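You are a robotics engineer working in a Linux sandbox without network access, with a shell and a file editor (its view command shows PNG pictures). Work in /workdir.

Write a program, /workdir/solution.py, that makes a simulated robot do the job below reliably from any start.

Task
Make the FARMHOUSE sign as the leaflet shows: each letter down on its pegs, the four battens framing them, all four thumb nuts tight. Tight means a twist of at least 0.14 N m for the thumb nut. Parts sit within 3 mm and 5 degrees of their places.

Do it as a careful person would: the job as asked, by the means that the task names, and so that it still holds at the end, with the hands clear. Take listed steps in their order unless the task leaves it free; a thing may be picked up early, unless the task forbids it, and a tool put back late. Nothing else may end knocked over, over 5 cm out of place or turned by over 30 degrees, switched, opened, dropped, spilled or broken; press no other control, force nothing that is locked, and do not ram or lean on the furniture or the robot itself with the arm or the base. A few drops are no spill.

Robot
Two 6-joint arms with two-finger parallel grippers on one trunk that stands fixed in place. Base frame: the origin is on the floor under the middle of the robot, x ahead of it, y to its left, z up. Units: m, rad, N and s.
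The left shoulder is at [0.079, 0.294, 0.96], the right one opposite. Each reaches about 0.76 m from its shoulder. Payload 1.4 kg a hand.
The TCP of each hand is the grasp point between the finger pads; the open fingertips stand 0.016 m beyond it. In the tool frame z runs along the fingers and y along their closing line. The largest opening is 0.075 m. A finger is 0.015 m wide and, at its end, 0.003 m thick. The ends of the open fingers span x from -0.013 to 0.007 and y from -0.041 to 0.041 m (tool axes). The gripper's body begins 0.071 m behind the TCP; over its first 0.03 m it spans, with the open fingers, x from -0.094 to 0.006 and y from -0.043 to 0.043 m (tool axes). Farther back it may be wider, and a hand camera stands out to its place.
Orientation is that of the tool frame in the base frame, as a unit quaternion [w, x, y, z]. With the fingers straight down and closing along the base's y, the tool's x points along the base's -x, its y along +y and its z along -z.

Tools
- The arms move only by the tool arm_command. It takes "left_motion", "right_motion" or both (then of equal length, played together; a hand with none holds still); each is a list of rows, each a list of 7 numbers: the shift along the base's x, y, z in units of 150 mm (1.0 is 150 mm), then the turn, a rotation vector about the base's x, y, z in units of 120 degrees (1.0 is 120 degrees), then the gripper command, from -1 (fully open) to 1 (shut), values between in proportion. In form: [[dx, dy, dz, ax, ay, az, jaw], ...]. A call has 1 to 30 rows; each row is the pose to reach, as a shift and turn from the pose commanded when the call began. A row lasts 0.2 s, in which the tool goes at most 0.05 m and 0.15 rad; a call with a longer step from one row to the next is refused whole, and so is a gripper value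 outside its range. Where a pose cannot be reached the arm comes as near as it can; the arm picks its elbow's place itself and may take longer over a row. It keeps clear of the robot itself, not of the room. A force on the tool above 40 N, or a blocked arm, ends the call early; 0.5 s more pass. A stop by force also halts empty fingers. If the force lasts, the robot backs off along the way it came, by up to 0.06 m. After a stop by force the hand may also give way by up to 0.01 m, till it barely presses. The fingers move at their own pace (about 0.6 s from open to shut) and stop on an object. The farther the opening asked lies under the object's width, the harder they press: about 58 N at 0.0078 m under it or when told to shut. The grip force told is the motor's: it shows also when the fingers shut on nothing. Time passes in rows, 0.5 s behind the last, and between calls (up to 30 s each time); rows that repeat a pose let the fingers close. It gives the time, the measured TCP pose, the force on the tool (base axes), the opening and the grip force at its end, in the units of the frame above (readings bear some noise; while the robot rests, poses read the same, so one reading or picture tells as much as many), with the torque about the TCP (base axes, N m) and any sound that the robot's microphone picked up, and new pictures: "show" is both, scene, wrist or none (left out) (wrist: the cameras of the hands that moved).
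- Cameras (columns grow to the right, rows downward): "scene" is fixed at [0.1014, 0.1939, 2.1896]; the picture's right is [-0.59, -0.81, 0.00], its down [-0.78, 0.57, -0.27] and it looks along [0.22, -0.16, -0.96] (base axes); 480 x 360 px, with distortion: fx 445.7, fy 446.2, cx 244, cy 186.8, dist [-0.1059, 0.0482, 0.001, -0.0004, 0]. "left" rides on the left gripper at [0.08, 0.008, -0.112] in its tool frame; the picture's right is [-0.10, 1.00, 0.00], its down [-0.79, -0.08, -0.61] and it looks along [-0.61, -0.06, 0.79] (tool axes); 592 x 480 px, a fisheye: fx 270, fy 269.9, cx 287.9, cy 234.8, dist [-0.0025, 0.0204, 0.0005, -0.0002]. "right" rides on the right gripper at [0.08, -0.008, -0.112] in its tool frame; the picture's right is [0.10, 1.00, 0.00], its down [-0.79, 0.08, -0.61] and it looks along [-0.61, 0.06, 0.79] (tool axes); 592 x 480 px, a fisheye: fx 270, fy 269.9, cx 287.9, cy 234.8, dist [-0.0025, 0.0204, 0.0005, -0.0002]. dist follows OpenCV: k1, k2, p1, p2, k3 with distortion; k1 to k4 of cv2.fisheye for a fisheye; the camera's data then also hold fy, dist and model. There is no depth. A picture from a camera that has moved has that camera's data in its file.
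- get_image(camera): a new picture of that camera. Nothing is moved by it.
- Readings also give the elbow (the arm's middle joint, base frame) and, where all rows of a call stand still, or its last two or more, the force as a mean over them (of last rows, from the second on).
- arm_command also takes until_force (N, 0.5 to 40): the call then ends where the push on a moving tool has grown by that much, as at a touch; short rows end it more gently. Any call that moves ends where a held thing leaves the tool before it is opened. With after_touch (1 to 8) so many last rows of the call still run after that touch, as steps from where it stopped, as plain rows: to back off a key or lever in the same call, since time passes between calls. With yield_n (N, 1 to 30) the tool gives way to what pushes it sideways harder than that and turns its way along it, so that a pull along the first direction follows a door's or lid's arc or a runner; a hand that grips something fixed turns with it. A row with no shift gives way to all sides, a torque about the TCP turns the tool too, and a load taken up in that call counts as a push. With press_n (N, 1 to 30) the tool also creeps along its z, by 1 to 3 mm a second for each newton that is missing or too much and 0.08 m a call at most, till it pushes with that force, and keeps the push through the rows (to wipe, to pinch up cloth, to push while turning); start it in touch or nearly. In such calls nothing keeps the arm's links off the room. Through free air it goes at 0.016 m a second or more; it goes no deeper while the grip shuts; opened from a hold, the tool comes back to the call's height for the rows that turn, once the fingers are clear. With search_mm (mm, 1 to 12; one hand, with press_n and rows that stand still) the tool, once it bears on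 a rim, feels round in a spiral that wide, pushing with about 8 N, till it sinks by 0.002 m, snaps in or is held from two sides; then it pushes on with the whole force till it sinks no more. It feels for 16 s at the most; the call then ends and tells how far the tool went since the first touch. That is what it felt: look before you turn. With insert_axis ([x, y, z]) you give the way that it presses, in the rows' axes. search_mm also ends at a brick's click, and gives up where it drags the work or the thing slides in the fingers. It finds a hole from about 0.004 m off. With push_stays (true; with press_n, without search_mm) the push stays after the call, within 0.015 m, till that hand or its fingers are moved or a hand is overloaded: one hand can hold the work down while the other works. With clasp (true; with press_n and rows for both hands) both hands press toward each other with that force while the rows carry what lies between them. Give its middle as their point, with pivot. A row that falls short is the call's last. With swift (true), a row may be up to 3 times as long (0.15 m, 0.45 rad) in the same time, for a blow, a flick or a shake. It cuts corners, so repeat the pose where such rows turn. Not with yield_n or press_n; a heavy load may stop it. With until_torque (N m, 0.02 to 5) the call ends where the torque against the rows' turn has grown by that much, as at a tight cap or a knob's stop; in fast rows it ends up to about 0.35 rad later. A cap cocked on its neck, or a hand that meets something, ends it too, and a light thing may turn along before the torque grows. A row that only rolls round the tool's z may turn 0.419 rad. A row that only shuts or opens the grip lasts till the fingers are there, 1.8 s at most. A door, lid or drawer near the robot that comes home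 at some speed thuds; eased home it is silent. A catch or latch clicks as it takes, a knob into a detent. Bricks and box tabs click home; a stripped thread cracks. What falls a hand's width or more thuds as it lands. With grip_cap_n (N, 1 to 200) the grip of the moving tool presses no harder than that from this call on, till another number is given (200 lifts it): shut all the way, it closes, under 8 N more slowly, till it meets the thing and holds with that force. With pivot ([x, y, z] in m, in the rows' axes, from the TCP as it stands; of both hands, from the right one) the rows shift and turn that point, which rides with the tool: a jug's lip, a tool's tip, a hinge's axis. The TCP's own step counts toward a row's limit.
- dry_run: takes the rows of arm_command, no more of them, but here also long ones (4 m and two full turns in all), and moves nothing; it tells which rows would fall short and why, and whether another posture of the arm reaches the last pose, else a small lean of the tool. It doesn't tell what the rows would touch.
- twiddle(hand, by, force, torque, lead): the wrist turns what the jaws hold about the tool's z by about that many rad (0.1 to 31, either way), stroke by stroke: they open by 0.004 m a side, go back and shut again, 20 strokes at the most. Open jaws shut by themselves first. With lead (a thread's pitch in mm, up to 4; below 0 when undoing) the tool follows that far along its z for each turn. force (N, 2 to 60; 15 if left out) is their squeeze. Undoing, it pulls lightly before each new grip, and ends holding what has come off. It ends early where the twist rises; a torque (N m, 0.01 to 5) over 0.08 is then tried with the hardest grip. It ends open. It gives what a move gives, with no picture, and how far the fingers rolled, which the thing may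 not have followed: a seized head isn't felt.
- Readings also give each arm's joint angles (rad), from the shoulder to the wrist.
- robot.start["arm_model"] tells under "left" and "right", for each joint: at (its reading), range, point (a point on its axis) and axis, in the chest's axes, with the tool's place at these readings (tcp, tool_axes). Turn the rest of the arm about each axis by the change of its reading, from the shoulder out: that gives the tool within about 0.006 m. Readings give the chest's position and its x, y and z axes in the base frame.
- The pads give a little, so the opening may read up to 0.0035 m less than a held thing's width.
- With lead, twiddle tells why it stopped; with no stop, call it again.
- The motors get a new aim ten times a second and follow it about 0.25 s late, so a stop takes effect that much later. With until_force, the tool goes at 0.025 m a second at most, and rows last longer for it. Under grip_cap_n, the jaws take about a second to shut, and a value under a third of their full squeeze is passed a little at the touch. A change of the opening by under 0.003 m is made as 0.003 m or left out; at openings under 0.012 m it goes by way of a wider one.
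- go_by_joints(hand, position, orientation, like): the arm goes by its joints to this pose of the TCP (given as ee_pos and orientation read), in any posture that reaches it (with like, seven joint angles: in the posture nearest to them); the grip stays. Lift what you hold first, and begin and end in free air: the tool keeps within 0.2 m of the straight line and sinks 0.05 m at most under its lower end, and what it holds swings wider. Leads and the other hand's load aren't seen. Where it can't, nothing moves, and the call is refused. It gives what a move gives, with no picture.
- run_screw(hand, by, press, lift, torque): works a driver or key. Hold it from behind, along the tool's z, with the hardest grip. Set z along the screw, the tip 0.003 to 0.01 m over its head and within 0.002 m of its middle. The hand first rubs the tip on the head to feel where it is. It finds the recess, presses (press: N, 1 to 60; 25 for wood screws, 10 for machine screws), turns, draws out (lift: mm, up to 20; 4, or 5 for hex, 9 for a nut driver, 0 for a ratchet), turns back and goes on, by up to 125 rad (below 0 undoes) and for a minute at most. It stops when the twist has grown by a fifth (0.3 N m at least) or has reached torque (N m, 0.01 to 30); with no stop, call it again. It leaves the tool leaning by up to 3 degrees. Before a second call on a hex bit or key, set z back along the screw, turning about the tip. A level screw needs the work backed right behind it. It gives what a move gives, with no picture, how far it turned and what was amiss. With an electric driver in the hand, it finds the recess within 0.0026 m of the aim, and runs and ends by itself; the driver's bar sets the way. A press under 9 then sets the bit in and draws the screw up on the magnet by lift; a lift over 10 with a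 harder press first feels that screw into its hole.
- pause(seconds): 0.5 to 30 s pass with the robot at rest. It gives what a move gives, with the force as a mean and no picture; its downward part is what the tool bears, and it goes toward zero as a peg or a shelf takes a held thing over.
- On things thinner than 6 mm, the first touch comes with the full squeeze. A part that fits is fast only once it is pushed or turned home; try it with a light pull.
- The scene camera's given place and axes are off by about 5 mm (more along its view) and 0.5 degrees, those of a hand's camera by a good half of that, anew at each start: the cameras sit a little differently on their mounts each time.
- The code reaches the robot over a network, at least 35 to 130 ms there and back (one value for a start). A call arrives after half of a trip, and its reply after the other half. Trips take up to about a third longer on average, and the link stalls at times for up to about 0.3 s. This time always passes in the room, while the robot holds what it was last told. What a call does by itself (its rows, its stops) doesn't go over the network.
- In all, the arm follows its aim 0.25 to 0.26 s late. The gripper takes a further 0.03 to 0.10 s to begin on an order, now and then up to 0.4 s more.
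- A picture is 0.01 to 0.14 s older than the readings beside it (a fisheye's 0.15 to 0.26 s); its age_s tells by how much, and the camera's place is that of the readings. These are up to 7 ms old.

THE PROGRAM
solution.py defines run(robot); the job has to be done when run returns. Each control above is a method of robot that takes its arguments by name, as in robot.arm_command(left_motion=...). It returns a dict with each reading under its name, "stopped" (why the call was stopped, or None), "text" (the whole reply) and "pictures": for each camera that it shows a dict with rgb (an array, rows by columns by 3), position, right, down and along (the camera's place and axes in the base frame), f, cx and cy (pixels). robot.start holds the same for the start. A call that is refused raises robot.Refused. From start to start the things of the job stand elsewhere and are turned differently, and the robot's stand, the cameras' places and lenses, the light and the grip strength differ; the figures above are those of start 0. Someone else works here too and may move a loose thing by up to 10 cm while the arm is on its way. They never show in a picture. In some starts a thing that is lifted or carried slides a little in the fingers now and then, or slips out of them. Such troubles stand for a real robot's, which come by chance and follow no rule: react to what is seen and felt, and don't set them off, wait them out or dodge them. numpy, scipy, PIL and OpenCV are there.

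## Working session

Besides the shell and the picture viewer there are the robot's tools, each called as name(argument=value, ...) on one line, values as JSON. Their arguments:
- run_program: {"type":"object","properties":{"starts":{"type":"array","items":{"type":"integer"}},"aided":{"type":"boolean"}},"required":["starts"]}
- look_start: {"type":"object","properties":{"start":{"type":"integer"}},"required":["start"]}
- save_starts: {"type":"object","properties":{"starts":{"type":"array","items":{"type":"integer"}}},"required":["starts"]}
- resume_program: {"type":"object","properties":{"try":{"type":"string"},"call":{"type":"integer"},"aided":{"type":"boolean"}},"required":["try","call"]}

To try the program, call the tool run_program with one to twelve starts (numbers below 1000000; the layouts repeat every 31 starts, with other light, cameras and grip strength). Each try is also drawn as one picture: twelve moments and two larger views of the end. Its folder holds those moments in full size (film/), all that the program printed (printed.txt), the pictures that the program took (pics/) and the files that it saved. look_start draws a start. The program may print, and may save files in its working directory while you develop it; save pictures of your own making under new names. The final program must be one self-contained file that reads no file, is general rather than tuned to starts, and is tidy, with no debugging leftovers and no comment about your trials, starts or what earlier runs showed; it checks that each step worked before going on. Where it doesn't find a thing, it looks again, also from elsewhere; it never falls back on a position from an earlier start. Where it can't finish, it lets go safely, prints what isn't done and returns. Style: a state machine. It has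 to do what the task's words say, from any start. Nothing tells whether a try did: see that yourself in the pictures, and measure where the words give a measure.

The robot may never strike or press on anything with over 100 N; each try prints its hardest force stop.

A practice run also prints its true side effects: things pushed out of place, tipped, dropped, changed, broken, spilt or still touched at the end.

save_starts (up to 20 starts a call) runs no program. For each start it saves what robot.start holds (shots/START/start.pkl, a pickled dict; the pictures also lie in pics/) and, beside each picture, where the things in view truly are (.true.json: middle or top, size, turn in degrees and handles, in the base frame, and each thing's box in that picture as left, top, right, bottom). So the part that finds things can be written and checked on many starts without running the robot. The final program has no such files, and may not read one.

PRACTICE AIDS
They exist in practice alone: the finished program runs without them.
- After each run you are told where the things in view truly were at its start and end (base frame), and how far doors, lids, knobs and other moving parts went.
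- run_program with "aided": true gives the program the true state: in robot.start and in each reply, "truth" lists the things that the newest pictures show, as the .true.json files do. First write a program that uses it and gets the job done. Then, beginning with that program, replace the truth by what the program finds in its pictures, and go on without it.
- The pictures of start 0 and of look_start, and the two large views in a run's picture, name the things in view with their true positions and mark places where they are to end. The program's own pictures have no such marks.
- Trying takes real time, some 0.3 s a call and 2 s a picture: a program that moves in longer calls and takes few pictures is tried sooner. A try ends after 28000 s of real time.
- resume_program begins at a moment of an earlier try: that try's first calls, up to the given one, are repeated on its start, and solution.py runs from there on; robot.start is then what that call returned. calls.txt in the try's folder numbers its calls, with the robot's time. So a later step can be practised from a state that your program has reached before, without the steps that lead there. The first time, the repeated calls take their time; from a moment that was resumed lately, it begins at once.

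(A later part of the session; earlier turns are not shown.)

```bash
cd /workdir; for f in runs/025_*/trace.txt; do echo $f; grep -h "ways\|NUT\|^T \|!!" $f; done
```

```text
runs/025_start14/trace.txt
    ways a62 (-463,142,-9) 0.67 0.69@280 0.67@260 0.65@100 0.69
    ways a64 (-465,145,-9) 0.70 0.67@0 0.63@0 0.58@0 0.64
    ways a65 (-466,146,-9) 0.49 0.56@200 0.59@200 0.57@220 0.60
NUT (-464,144,-9) tilt180
    ways a63 (-366,225,-9) 0.72 0.67@280 0.64@280 0.64@80 0.57
    ways a64 (-364,223,-9) 0.76 0.64@340 0.62@340 0.60@340 0.58
    ways a64 (-362,227,-9) 0.72 0.65@220 0.61@220 0.58@220 0.58
NUT (-370,225,-9) tilt0
    ways a60 (359,71,-1) 0.78 0.68@220 0.69@220 0.55@220 0.64
    ways a59 (358,71,-1) 0.77 0.68@320 0.55@160 0.59@140 0.57
    ways a57 (360,69,-1) 0.78 0.68@160 0.72@160 0.57@340 0.54
NUT (357,71,-1) tilt0
    ways a59 (427,112,-1) 0.76 0.67@220 0.66@220 0.52@60 0.55
    ways a59 (426,111,-1) 0.74 0.70@320 0.63@340 0.53@140 0.51
    ways a73 (429,111,-1) 0.59 0.51@180 0.54@140 0.58@180 0.47
NUT (426,113,-1) tilt0
runs/025_start17/trace.txt
    ways a64 (-471,110,-8) 0.33 0.64@300 0.58@280 0.49@120 0.35
    ways a66 (-469,104,-7) 0.33 0.71@160 0.58@200 0.60@200 0.52
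    ways a65 (-471,110,-7) 0.42 0.65@320 0.59@40 0.67@340 0.47
NUT (-468,106,-7) tilt54
    ways a64 (-346,168,-1) 0.74 0.64@280 0.47@0 0.49@100 0.57
    ways a65 (-346,163,-1) 0.73 0.61@0 0.58@0 0.62@0 0.57
    ways a65 (-342,167,-1) 0.72 0.62@200 0.53@160 0.58@20 0.40
NUT (-349,169,-1) tilt0
    ways a59 (254,253,-9) 0.77 0.70@300 0.65@300 0.63@140 0.56
    ways a68 (258,256,-9) 0.19 0.25@40 0.23@60 0.21@40 0.11
!! Lost the thumb nut does not show where it should be 83
T the thumb nut does not show where it should be
    ways a60 (412,1,-1) 0.78 0.68@220 0.58@220 0.51@20 0.50
    ways a58 (408,-1,-1) 0.75 0.65@320 0.41@280 0.37@140 0.21
    ways a66 (413,2,-1) 0.64 0.56@180 0.54@60 0.62@160 0.52
NUT (412,3,-1) tilt0
runs/025_start2/trace.txt
    ways a62 (-376,203,-9) 0.65 0.69@280 0.55@260 0.63@100 0.47
    ways a64 (-376,197,-7) 0.65 0.70@340 0.65@340 0.64@160 0.69
    ways a63 (-374,204,-9) 0.65 0.68@200 0.62@180 0.55@20 0.66
NUT (-379,204,-9) tilt0
    ways a66 (-273,324,-9) 0.68 0.51@220 0.58@220 0.53@60 0.57
    ways a69 (-270,328,-9) 0.08 0.14@120 0.16@120 0.15@160 0.08
!! Lost the thumb nut does not show where it should be 66
T the thumb nut does not show where it should be
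    ways a60 (258,-157,-1) 0.55 0.60@180 0.50@180 0.47@160 0.36
    ways a66 (254,-160,1) 0.59 0.50@320 0.50@340 0.45@340 0.48
    ways a22 (261,-162,-1) 0.43 0.54@20 0.49@300 0.50@120 0.38
NUT (257,-159,-1) tilt0
    ways a61 (349,244,-9) 0.74 0.72@280 0.64@280 0.57@100 0.60
    ways a66 (351,245,-9) 0.69 0.55@200 0.56@220 0.60@200 0.54
    ways a66 (346,246,-9) 0.65 0.46@160 0.46@340 0.44@340 0.47
NUT (356,248,-9) tilt0
runs/025_start25/trace.txt
    ways a62 (-423,-166,-1) 0.68 0.54@220 0.61@200 0.46@320 0.52
    ways a63 (-424,-167,-1) 0.64 0.57@180 0.49@300 0.54@180 0.51
    ways a35 (-427,-166,-1) 0.87 0.74@280 0.67@280 0.64@120 0.75
NUT (-424,-167,-1) tilt0
    ways a62 (-288,204,-9) 0.71 0.70@280 0.58@100 0.72@80 0.70
    ways a65 (-283,198,-6) 0.14 0.20@0 0.19@260 0.25@300 0.13
!! Lost the thumb nut does not show where it should be 66
T the thumb nut does not show where it should be
    ways a60 (366,220,-9) 0.73 0.71@280 0.64@280 0.56@100 0.61
    ways a69 (364,221,-9) 0.64 0.50@160 0.55@180 0.63@220 0.53
    ways a66 (367,222,-9) 0.71 0.59@160 0.46@80 0.43@320 0.41
NUT (366,223,-9) tilt0
    ways a60 (448,197,-9) 0.68 0.71@280 0.68@280 0.65@100 0.69
    ways a68 (449,198,-7) 0.58 0.58@200 0.53@120 0.51@20 0.49
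    ways a65 (450,202,-9) 0.61 0.56@340 0.53@340 0.49@160 0.56
NUT (448,201,-9) tilt0
runs/025_start26/trace.txt
    ways a62 (-469,159,-9) 0.68 0.72@260 0.54@240 0.67@60 0.68
    ways a62 (-474,158,-7) 0.70 0.54@140 0.53@320 0.52@140 0.33
    ways a64 (-470,162,-9) 0.63 0.63@180 0.56@180 0.62@0 0.65
NUT (-476,163,-9) tilt0
    ways a62 (-206,198,-9) 0.16 0.43@300 0.46@340 0.33@60 0.17
!! Lost the thumb nut does not show where it should be 65
T the thumb nut does not show where it should be
    ways a60 (287,276,-9) 0.76 0.68@300 0.57@120 0.56@120 0.56
    ways a69 (292,275,-9) 0.18 0.28@220 0.26@140 0.25@40 0.20
!! Lost the thumb nut does not show where it should be 73
T the thumb nut does not show where it should be
    ways a59 (415,-144,-1) 0.80 0.68@160 0.66@160 0.57@160 0.55
    ways a66 (417,-146,-1) 0.70 0.55@300 0.56@340 0.52@120 0.58
    ways a47 (419,-149,-1) 0.80 0.74@240 0.74@260 0.64@60 0.60
NUT (416,-145,-1) tilt0
runs/025_start9/trace.txt
    ways a63 (-355,-53,-1) 0.72 0.55@220 0.50@200 0.62@40 0.37
    ways a62 (-356,-55,-1) 0.01 0.06@0 0.07@60 0.06@140 0.06
!! Lost the thumb nut does not show where it should be 59
T the thumb nut does not show where it should be
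    ways a77 (-309,254,-9) 0.53 0.42@240 0.42@60 0.32@60 0.39
    ways a76 (-311,257,-9) 0.21 0.43@0 0.51@0 0.28@320 0.16
    ways a80 (-310,263,-8) 0.50 0.42@340 0.52@20 0.36@100 0.41
NUT (-309,258,-9) tilt0
    ways a61 (309,96,-1) 0.72 0.62@260 0.54@240 0.48@240 0.50
    ways a61 (307,95,-1) 0.80 0.65@140 0.56@140 0.55@140 0.51
    ways a68 (309,96,-1) 0.68 0.49@180 0.53@160 0.63@200 0.53
NUT (306,96,-1) tilt0
    ways a61 (421,30,-1) 0.75 0.66@220 0.67@220 0.51@220 0.60
    ways a61 (421,30,-1) 0.80 0.72@140 0.55@20 0.53@140 0.52
    ways a67 (424,29,-1) 0.67 0.62@180 0.59@160 0.64@180 0.54
NUT (419,31,-1) tilt0
```

```bash
cd /workdir; ls; wc -l src/*.py; cat solution.py; cat src/p1_geometry.py src/p2_shapes.py
```

```text
dev
old
pics
runs
shots
solution.py
src
start0
v
   139 src/p1_geometry.py
   339 src/p2_shapes.py
   169 src/p3_view.py
   238 src/p4_find.py
   325 src/p5_robot.py
   465 src/p6_plan.py
   154 src/p7_cell.py
   468 src/p8_job.py
  2297 total
import sys; sys.path.insert(0,'/workdir/dev')
import harness,nh3
def run(robot):
    harness.main(robot,hook=nh3.hook,at=('019_start0',566))
"""Builds the FARMHOUSE sign: nine letters, two short battens, two long battens, four thumb nuts.

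Every part is found in the hand cameras' pictures, measured again in the fingers and steered onto
its pegs or studs against the board as the same picture shows it. Lengths are in metres and angles
in radians; the shapes of the parts are written in millimetres.
"""
import cv2
import numpy as np
from numpy.linalg import norm

MM = 0.001
DEG = np.pi / 180
UP = np.array([0.0, 0.0, 1.0])
SIDES = ("left", "right")


# ---------------------------------------------------------------- rigid motions

def turn(vector):
    return cv2.Rodrigues(np.asarray(vector, float))[0]


def turn_vector(R):
    w = np.array([R[2, 1] - R[1, 2], R[0, 2] - R[2, 0], R[1, 0] - R[0, 1]]) / 2
    sine, cosine = norm(w), (np.trace(R) - 1) / 2
    if cosine < -0.99:
        return cv2.Rodrigues(R)[0].ravel()
    return w * (np.arctan2(sine, cosine) / sine if sine > 1e-12 else 1.0)


def frame(R=None, at=None):
    M = np.eye(4)
    if R is not None:
        M[:3, :3] = R
    if at is not None:
        M[:3, 3] = at
    return M


def shift(x=0.0, y=0.0, z=0.0):
    return frame(at=(x, y, z))


def flat(x, y, z, yaw):
    return frame(turn(UP * yaw), (x, y, z))


def small(d):
    """The motion for six numbers: a shift and a turn vector."""
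    return frame(turn(d[3:6]), d[:3])


def six(M):
    return np.r_[M[:3, 3], turn_vector(M[:3, :3])]


def inverse(M):
    return frame(M[:3, :3].T, -M[:3, :3].T @ M[:3, 3])


def apply(M, points):
    return np.asarray(points) @ M[:3, :3].T + M[:3, 3]


def between(A, B, share):
    R = turn(share * turn_vector(B[:3, :3] @ A[:3, :3].T)) @ A[:3, :3]
    return frame(R, A[:3, 3] + share * (B[:3, 3] - A[:3, 3]))


def yaw_of(M):
    return np.arctan2(M[1, 0], M[0, 0])


def tilt_of(M):
    return np.arccos(np.clip(M[2, 2], -1, 1))


def wrap(angle):
    return (angle + np.pi) % (2 * np.pi) - np.pi


def unit(v):
    return v / (norm(v, axis=-1, keepdims=True) + 1e-12)


def quaternion(R):
    v = turn_vector(R)
    return [float(a) for a in np.r_[np.cos(norm(v) / 2), unit(v) * np.sin(norm(v) / 2)]]


# ---------------------------------------------------------------- the arm's links

DOWN = np.diag([-1.0, 1.0, -1.0])
JOINT_AXES = np.array([[0, 0, 1], [0, 1, 0], [0, 1, 0], [0, 1, 0], [1, 0, 0], [0, 0, 1]], float)
JOINT_POINTS = np.array([[60, 0, 0], [80, 0, 0], [80, 0, 264], [325, 0, 324], [325, 0, 250], [325, 0, 250]]) * MM
TOOL_AT_ZERO = frame(DOWN, np.array([281, 0, 83.7]) * MM)
SHOULDER = {"left": np.array([0, 0.3, 0.96]), "right": np.array([0, -0.3, 0.96])}
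UPPER_ARM, FOREARM, WRIST = 0.264, np.hypot(0.245, 0.06), 0.074
ELBOW_STRAIGHT = -np.arctan2(0.245, 0.06)
JOINT_LOW = np.array([-1.9, -1.0, ELBOW_STRAIGHT + 0.3, -177.5 * DEG, -87.5 * DEG, -117.5 * DEG])
JOINT_HIGH = np.array([1.9, 1.9, 1.3, -2.5 * DEG, 87.5 * DEG, 117.5 * DEG])


def forward(side, q, with_jacobian=False):
    M = frame(at=SHOULDER[side])
    axes, points = [], []
    for axis, point, angle in zip(JOINT_AXES, JOINT_POINTS, q):
        axes.append(M[:3, :3] @ axis)
        points.append(apply(M, point))
        R = turn(axis * angle)
        M = M @ frame(R, point - R @ point)
    M = M @ TOOL_AT_ZERO
    if not with_jacobian:
        return M
    return M, np.vstack([np.cross(axes, M[:3, 3] - np.array(points)).T, np.transpose(axes)])


def backward(side, M):
    """The joint angles of a tool pose, elbow up; beyond its reach the arm is taken as stretched."""
    R = M[:3, :3] @ DOWN
    wrist = M[:3, 3] - SHOULDER[side] + R @ (JOINT_POINTS[5] - TOOL_AT_ZERO[:3, 3]) - JOINT_POINTS[0]
    swing = np.arctan2(wrist[1], wrist[0])
    Q = turn(-swing * UP) @ R
    pitch = np.arctan2(Q[0, 2], Q[2, 2])
    x = np.hypot(wrist[0], wrist[1]) - 0.02 + WRIST * np.sin(pitch)
    z = wrist[2] + WRIST * np.cos(pitch)
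    a, b = UPPER_ARM, FOREARM
    d = np.clip(np.hypot(x, z), 0.05, a + b - 1e-9)
    shoulder = np.arctan2(x, z) - np.arccos((a * a + d * d - b * b) / (2 * a * d))
    elbow = np.pi - np.arccos((a * a + b * b - d * d) / (2 * a * b)) + ELBOW_STRAIGHT
    return np.array([swing, shoulder, elbow, pitch - shoulder - elbow,
                     -np.arcsin(np.clip(Q[1, 2], -1, 1)), np.arctan2(Q[1, 0], Q[1, 1])])


def pointing(yaw, pitch=0.0, lean=0.0):
    """Fingers down, the camera looking toward yaw; pitch lifts the fingers that way, lean sideways."""
    return turn(UP * yaw) @ turn([0, -pitch, 0]) @ turn([lean, 0, 0]) @ DOWN


# ---------------------------------------------------------------- the shapes of the parts

# An edge is sought in one channel, a mix of red, green and blue; ANY takes any change of colour.
RED, GREEN, TIN, ORANGE, BRASS, LIGHT, DIM, ANY = range(8)
CHANNELS = np.array([(1, 0, 0), (0, 1, 0), (-0.5, 1.5, -2), (-1.3, 1.8, 0), (-1, -1, 2), (1 / 3, 1 / 3, 1 / 3),
                     (-1, 0, 0), (0, 0, 0)])
ANY_CHANGE = np.array([(1 / 3, 1 / 3, 1 / 3), (1.5, -1.5, 0), (0.5, 0.5, -1)])


def arc(x, y, radius, start, end, pieces):
    angles = np.linspace(start, end, pieces + 1) * DEG
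    return list(zip(x + radius * np.cos(angles), y + radius * np.sin(angles)))


def twice(points):
    return points + [(-x, -y) for x, y in points]


def box(length, width, x=0.0):
    return [(x + a * length / 2, b * width / 2) for a, b in ((-1, -1), (1, -1), (1, 1), (-1, 1))]


def edges_along(points, channel, step, margin=1.0, closed=True):
    """Samples of a line in mm, as rows: place, direction, channel.

    In the picture the channel has to rise toward the line's right.
    """
    points = np.asarray(points, float)
    rows = []
    for a, b in zip(points if closed else points[:-1], np.roll(points, -1, 0)):
        length = norm(b - a)
        end = min(margin, length / 2)
        count = max(1, round((length - 2 * end) / step))
        for s in end + (np.arange(count) + 0.5) * (length - 2 * end) / count:
            rows.append(np.r_[(a + s / length * (b - a)) * MM, (b - a) / length, channel])
    return np.array(rows)


def at_height(points, z):
    return np.c_[np.asarray(points, float), np.full(len(points), z)]


def hole_edges(x, y, z, channel):
    return edges_along(at_height(arc(x, y, HOLE / 2, 360, 0, 10)[:-1], z), channel, 2.0)


def moved(edges, M):
    return np.c_[apply(M, edges[:, :3]), edges[:, 3:6] @ M[:3, :3].T, edges[:, 6:]]


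class Shape:
    """An outline drawn out to a height, with its origin in the middle."""

    GRID, BORDER = 0.5, 12.0

    def __init__(self, name, kind, loops, height, holes, grips, symmetric=False):
        self.name, self.kind, self.loops, self.symmetric = name, kind, loops, symmetric
        self.height = height * MM
        self.holes = np.array(holes, float) * MM
        self.grips = grips
        self.outline = np.array(loops[0], float) * MM
        self.radius = norm(self.outline, axis=1).max()
        self.corner = np.array(loops[0], float).min(0) - self.BORDER
        columns, rows = (-2 * self.corner / self.GRID + 1).astype(int)
        inside = np.zeros((rows, columns), np.uint8)
        polygons = [np.int32((np.array(loop) - self.corner) / self.GRID * 16) for loop in loops]
        cv2.fillPoly(inside, polygons, 1, shift=4)
        gap = cv2.distanceTransform(1 - inside, cv2.DIST_L2, 5) - cv2.distanceTransform(inside, cv2.DIST_L2, 5)
        self.gaps = gap * self.GRID * MM
        self.rim = edges_along(at_height(loops[0], -height / 2), ANY, 6.0, 0.0)[:, :3]

    def gap(self, points):
        """The distance of points from the solid, below zero within it."""
        cell = (points[..., :2] / MM - self.corner) / self.GRID
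        near = np.clip(cell, 0, np.array(self.gaps.shape[::-1]) - 1)
        index = np.rint(near).astype(int)
        level = self.gaps[index[..., 1], index[..., 0]] + norm(cell - near, axis=-1) * self.GRID * MM
        return np.maximum(level, np.abs(points[..., 2]) - self.height / 2)

    def edges(self, eye):
        """The edges that show from an eye in the part's frame."""
        raise NotImplementedError

    def close_edges(self, eye):
        """The edges for a close look at a part that is known to be there, whatever lies behind it."""
        edges = self.edges(eye)
        return np.c_[edges[:, :6], np.full(len(edges), ANY)]


WORD = "FARMHOUSE"
HOLE = 6.0
LETTER_PITCH, LETTER_HEIGHT = 60.0, 16.0
BATTEN_WIDTH, BATTEN_HEIGHT = 20.0, 18.0
BOARD_LENGTH, BOARD_WIDTH, BOARD_HEIGHT = 600.0, 134.0, 10.0
STUD_X, STUD_Y = 290.0, 57.0
PEG_HEIGHT, PEG_RADIUS = 14.5 * MM, 2.4 * MM
STUD_HEIGHT, STUD_RADIUS = 28.0 * MM, 2.5 * MM
MAT_HEIGHT = 8.0 * MM
MAT_Z = -BOARD_HEIGHT * MM
TABLE_Z = MAT_Z - MAT_HEIGHT

HALF_S = [(22.2, 16.8), (19, 22.7), (14.8, 26.2), (10.2, 28.3), (5, 29), (-5, 29), (-10.6, 28.1), (-15.6, 25.7),
          (-19.6, 21.8), (-22.2, 16.8), (-23, 11.2), (-22.1, 5.6), (-19.5, 0.5), (-15.6, -3.2), (-10.5, -5.7),
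          (-5, -6.3), (5.1, -6.2), (8.9, -7.4), (10.8, -11.4), (8.7, -15.3), (5.1, -16.3), (-5.1, -16.3),
          (-8.7, -15.3), (-10.9, -11.5)]
BOWL = arc(-5, -11, 18, 180, 270, 3) + arc(5, -11, 18, 270, 360, 3)
INNER_BOWL = arc(5, -11, 5, 360, 270, 2) + arc(-5, -11, 5, 270, 180, 2)
OUTLINES = {
    "F": [[(-21.5, -29), (-8.5, -29), (-8.5, -8), (14.5, -8), (14.5, 4), (-8.5, 4), (-8.5, 16), (21.5, 16),
           (21.5, 29), (-21.5, 29)]],
    "A": [[(-24, -29), (-10, -29), (-7.25, -18), (7.25, -18), (10, -29), (24, -29), (8, 29), (-8, 29)],
          [(4.5, -7), (-4.5, -7), (0, 11)]],
    "R": [[(-23, -29), (-10, -29), (-10, -8), (-4, -8), (8, -29), (23, -29), (10.4, -7.1)]
          + arc(7, 6, 14, -60, 0, 2) + arc(7, 15, 14, 0, 90, 3) + [(-23, 29)],
          [(7, 4), (-10, 4), (-10, 17), (7, 17)]],
    "M": [[(-25, -29), (-12.5, -29), (-12.5, 5), (-4, -19), (4, -19), (12.5, 5), (12.5, -29), (25, -29),
           (25, 29), (10, 29), (0, 0), (-10, 29), (-25, 29)]],
    "H": [twice([(-23, -29), (-10, -29), (-10, -6), (10, -6), (10, -29), (23, -29)])],
    "O": [twice(BOWL), twice(INNER_BOWL)],
    "U": [BOWL + [(23, 29), (10, 29)] + INNER_BOWL + [(-10, 29), (-23, 29)]],
    "S": [twice(HALF_S)],
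    "E": [[(-21.5, -29), (21.5, -29), (21.5, -16), (-8.5, -16), (-8.5, -6), (14.5, -6), (14.5, 6), (-8.5, 6),
           (-8.5, 16), (21.5, 16), (21.5, 29), (-21.5, 29)]],
}
LETTER_HOLES = {
    "F": [(-15, -21), (13.5, 22.5)], "A": [(-15, -21), (0, 21)], "R": [(11, -21), (-16.5, 21.5)],
    "M": [(-18.8, -21), (18, 22)], "H": [(-16.5, -21), (16.5, 21)], "O": [(0, -22.5), (0, 22.5)],
    "U": [(0, -22.5), (-16.5, 21)], "S": [(0, -22.5), (0, 22.5)], "E": [(13.5, -22.5), (13.5, 22.5)],
}
# A grip is: x and y of its middle, the direction in which the fingers close (degrees), its width.
LETTER_GRIPS = {
    "F": [(-3.5, -2, 0, 36), (-15, 0, 90, 58)],
    "A": [(9, 0, 90, 58), (-9, 0, 90, 58)],
    "R": [(-1, 9, 0, 44), (-16, 0, 90, 58)],
    "M": [(0, 0, 0, 50), (-18.5, 0, 90, 58), (18.5, 0, 90, 58)],
    "H": [(0, 0, 0, 46), (-16.5, 0, 90, 58), (16.5, 0, 90, 58)],
    "O": [(0, 0, 0, 46), (0, 0, 90, 58)],
    "U": [(0, 0, 0, 46)],
    "S": [(0, 0, 90, 58), (0, 14, 0, 45), (0, -14, 0, 45)],
    "E": [(-3.5, 0, 0, 36), (-3, 0, 90, 58)],
}


class Letter(Shape):
    def __init__(self, name):
        super().__init__(name, "letter", OUTLINES[name], LETTER_HEIGHT, LETTER_HOLES[name], LETTER_GRIPS[name],
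                         symmetric=name in "HOS")
        top = LETTER_HEIGHT / 2
        self.face = np.vstack([edges_along(at_height(loop, top), TIN, 2.0) for loop in self.loops])
        self.bores = np.vstack([hole_edges(x, y, top, TIN) for x, y in LETTER_HOLES[name]])
        self.size = len(self.face) + len(self.bores)

    def edges(self, eye):
        return np.vstack([self.face, self.bores])

    def close_edges(self, eye):
        channels = np.r_[np.full(len(self.face), ANY), np.full(len(self.bores), DIM)]
        return np.c_[self.edges(eye)[:, :6], channels]


LETTERS = {name: Letter(name) for name in WORD}


def letter_place(name):
    """Where a letter belongs, in the board's frame: its top's middle, x along the word."""
    return shift((WORD.index(name) - 4) * LETTER_PITCH * MM, 0, LETTER_HEIGHT * MM / 2)


BOARD = Shape("board", "board", [box(BOARD_LENGTH, BOARD_WIDTH)], BOARD_HEIGHT, [], [])
PRINT = np.vstack([edges_along(at_height(np.array(loop) + letter_place(name)[:2, 3] / MM, 0), RED, 3.0, 1.5)
                   for name in WORD for loop in OUTLINES[name]])
BOARD_RIM = edges_along(at_height(BOARD.loops[0], 0), GREEN, 4.0, 3.0)
PEGS = np.vstack([apply(letter_place(name), at_height(LETTERS[name].holes, -LETTER_HEIGHT * MM / 2)) for name in WORD])
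STUDS = np.array([[a * STUD_X, b * STUD_Y, 0] for a in (-1, 1) for b in (-1, 1)]) * MM
MAT = Shape("mat", "mat", [box(860, 340)], MAT_HEIGHT / MM, [], [])
MAT_PLACE = shift(0, 3 * MM, MAT_Z - MAT_HEIGHT / 2)
PIN = Shape("pin", "pin", [arc(0, 0, 2.5, 0, 360, 8)[:-1]], 2 * PEG_HEIGHT / MM, [], [])
STUD = Shape("stud", "pin", [arc(0, 0, 5.5, 0, 360, 8)[:-1]], 2 * STUD_HEIGHT / MM, [], [])


def board_rim(eye):
    """The board's outline against the mat: its upper edge on the far sides, its lower on the near ones."""
    rim = BOARD_RIM.copy()
    rim[(np.cross(rim[:, 3:6], UP) * (eye - rim[:, :3])).sum(1) > 0, 2] = MAT_Z
    return rim


def board_edges(eye):
    return np.vstack([PRINT, board_rim(eye)])


class Batten(Shape):
    """A batten with a half lap and a hole at each end; the lap is its lower or its upper half."""

    def __init__(self, name, length, lap_below, grips):
        end, half, top = length / 2, BATTEN_WIDTH / 2, BATTEN_HEIGHT / 2
        holes = [(-end + half, 0), (end - half, 0)]
        super().__init__(name, name, [box(length, BATTEN_WIDTH)], BATTEN_HEIGHT, holes, grips, symmetric=True)
        self.lap_top = 0.0 if lap_below else top
        up, step = (1 if lap_below else -1), end - BATTEN_WIDTH
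        self.blocks = np.array([[(-step, -half, -top), (step, half, top)],
                                [(-end, -half, self.lap_top - top), (end, half, self.lap_top)]]) * MM
        profile = np.array([(-end, 0, -top), (end, 0, -top), (end, 0, 0), (step, 0, 0), (step, 0, top),
                            (-step, 0, top), (-step, 0, 0), (-end, 0, 0)])[::up] * [1, 1, up]
        across = np.array([0, 1.0, 0])
        normals = np.cross(across, unit(np.roll(profile, -1, 0) - profile))
        rows = []
        for a, b, normal, before in zip(profile, np.roll(profile, -1, 0), normals, np.roll(normals, 1, 0)):
            for start, stop, left, right in ((a - half * across, b - half * across, -across, normal),
                                             (b + half * across, a + half * across, across, normal),
                                             (a + half * across, a - half * across, before, normal)):
                line = edges_along([start, stop], ORANGE, 2.0 if norm(stop - start) < 30 else 3.0, 1.5, closed=False)
                rows.append(np.c_[line, np.tile(np.r_[left, right], (len(line), 1))])
        self.corners = np.vstack(rows)
        self.bores = np.vstack([hole_edges(x, y, self.lap_top, DIM) for x, y in holes])

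    def crossed(self, points, ways):
        """Which rays from points on the surface pass through the batten."""
        low, high = self.blocks[:, None, 0] + 0.3 * MM, self.blocks[:, None, 1] - 0.3 * MM
        a, b = (low - points) / (ways + 1e-12), (high - points) / (ways + 1e-12)
        return (np.maximum(np.minimum(a, b).max(2), 0) < np.maximum(a, b).min(2)).any(0)

    def edges(self, eye):
        """Outer edges where one face shows, and creases where a side shows below a top."""
        edges, left, right = self.corners[:, :7].copy(), self.corners[:, 7:10], self.corners[:, 10:]
        sight = unit(eye - edges[:, :3])
        on_left, on_right = (left * sight).sum(1), (right * sight).sum(1)
        outer = (on_left * on_right < 0) & ~self.crossed(edges[:, :3], -sight)
        crease = (np.minimum(on_left, on_right) > 0.15) & (np.maximum(left[:, 2], right[:, 2]) > 0.5)
        edges[np.where(crease, right[:, 2] > 0.5, on_right > 0), 3:6] *= -1
        edges[crease, 6] = DIM
        edges = np.vstack([edges[outer | crease], self.bores])
        return edges[~self.crossed(edges[:, :3], unit(eye - edges[:, :3]))]

    def close_edges(self, eye):
        edges = super().close_edges(eye)
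        return edges[np.abs(edges[:, 0] - eye[0]) < 0.25]


SHORT = Batten("short batten", BOARD_WIDTH, True, [(0, 0, 90, BATTEN_WIDTH)])
LONG = Batten("long batten", BOARD_LENGTH, False, [(x, 0, 90, BATTEN_WIDTH) for x in (245, -245, 225, -225)])


class Nut(Shape):
    """A thumb nut: two round bodies, the knob and the collar. It can lie at each of the TILTS."""

    BODIES = [[(10.5, -3.5), (10.5, 6), (8.6, 9)], [(6.5, -9), (6.5, -3.5)]]
    TILTS = np.array([0, 54, 90, 122, 180]) * DEG
    WIDTH = 21 * MM

    def __init__(self):
        super().__init__("thumb nut", "nut", [arc(0, 0, 11, 0, 360, 16)[:-1]], 18.0, [(0, 0)], [])
        self.bodies = [np.vstack([at_height(arc(0, 0, radius, 0, 360, 24)[:-1], z) for radius, z in body])
                       for body in self.BODIES]
        self.rim = np.vstack(self.bodies)[::2] * MM
        self.bore = edges_along(at_height(arc(0, 0, 2.5, 0, 360, 12)[:-1], -9), LIGHT, 1.0, 0.0)

    def edges(self, eye):
        """The outline against what lies behind, and the bore if that shows."""
        ahead = unit(eye)
        right = unit(np.cross([0.36, 0.48, 0.8] if abs(ahead[2]) < 0.3 else [1, 0, 0], ahead))
        plane = np.array([right, np.cross(ahead, right)])

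        def on_plane(points):
            return np.float32((points - eye) @ plane.T / ((eye - points) @ ahead)[:, None] * norm(eye) / MM)

        hulls = [body[cv2.convexHull(on_plane(body * MM), returnPoints=False)[:, 0]] for body in self.bodies]
        rows = [self.bore * [1, 1, 1, -1, -1, -1, 1]] if ahead[2] < -0.5 else []
        for own, other in (hulls, hulls[::-1]):
            edges, cover = edges_along(own, LIGHT, 1.5, 0.0), on_plane(other * MM)
            rows.append(edges[[cv2.pointPolygonTest(cover, at.tolist(), True) < -0.3 for at in on_plane(edges[:, :3])]])
        return np.vstack(rows)


NUT = Nut()


def floor_at(point):
    """The height of the board, the mat or the table under a point."""
    for solid, place, height in ((BOARD, np.eye(4), 0.0), (MAT, MAT_PLACE, MAT_Z)):
        if (np.abs(point[:2] - place[:2, 3]) < solid.outline.max(0) + 3 * MM).all():
            return height
    return TABLE_Z


def lying(shape, R, point, way=UP):
    """The pose, turned by R, in which a part touches its floor, on a line through a point."""
    def at(floor):
        return point + way * (floor - (shape.rim @ R[2]).min() - point[2]) / way[2]

    return frame(R, at(floor_at(at(MAT_Z))))


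def resting(shape, pose, eye=None):
    """The pose in which a part lies squarely on its floor, if it nearly does; it keeps its line of sight."""
    centre, tilt = pose[:3, 3], tilt_of(pose)
    stable = NUT.TILTS[np.abs(NUT.TILTS - tilt).argmin()] if shape is NUT else 0.0
    R = turn(unit(np.cross(UP, pose[:3, 2])) * (stable - tilt)) @ pose[:3, :3]
    rest = lying(shape, R, centre, UP if eye is None else eye - centre)
    return pose if abs(rest[2, 3] - centre[2]) > 13 * MM or (shape is not NUT and tilt > 4 * DEG) else rest


def post_edges(feet, radius, low, high, channel, eye):
    """The two sides of upright round posts, as they show from the eye."""
    rows = []
    for foot in feet:
        toward = unit((eye - foot) * [1, 1, 0])
        across = np.cross(UP, toward)
        for z in np.arange(low, high, 2 * MM):
            for sign in (1, -1):
                rows.append(np.r_[foot + sign * radius * across + z * UP, sign * UP, channel])
    return np.array(rows)


# One finger in the tool's frame, with the jaws shut: the outer edge on the camera's side, and the
# far edge of its pad.
FINGER_BACK = np.array([(6.5, 2.0, 15.6), (6.5, 2.9, 12), (6.5, 4.9, 0), (6.5, 7, -12), (6.5, 12.9, -26),
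                        (6.5, 18.2, -38), (6.5, 24, -56)])
FINGER_PAD = np.array([(4.5, 0, 16), (-4.5, 0, 16), (-8.5, 0, 13), (-21.5, 0.4, -0.5), (-35.5, 1.3, -16),
                       (-52, 2.2, -34)])


def finger_edges(opening):
    rows = []
    for sign in (1, -1):
        for line, way in ((FINGER_BACK[:-1], -sign), (FINGER_PAD[:-1], sign)):
            line = (line + [0, opening / MM / 2, 0]) * [1, sign, 1]
            rows.append(edges_along(line[::way], LIGHT, 1.5, 0.3, closed=False))
    return np.vstack(rows)


def nominal_mount(side):
    """The hand camera in the tool's frame."""
    s = 1 if side == "left" else -1
    u, _, v = np.linalg.svd(np.array([[-0.0985 * s, 0.995, 0], [-0.787, -0.078 * s, -0.612],
                                      [-0.609, -0.060 * s, 0.791]]).T)
    return frame(u @ v, (0.08, 0.008 * s, -0.1113))
```

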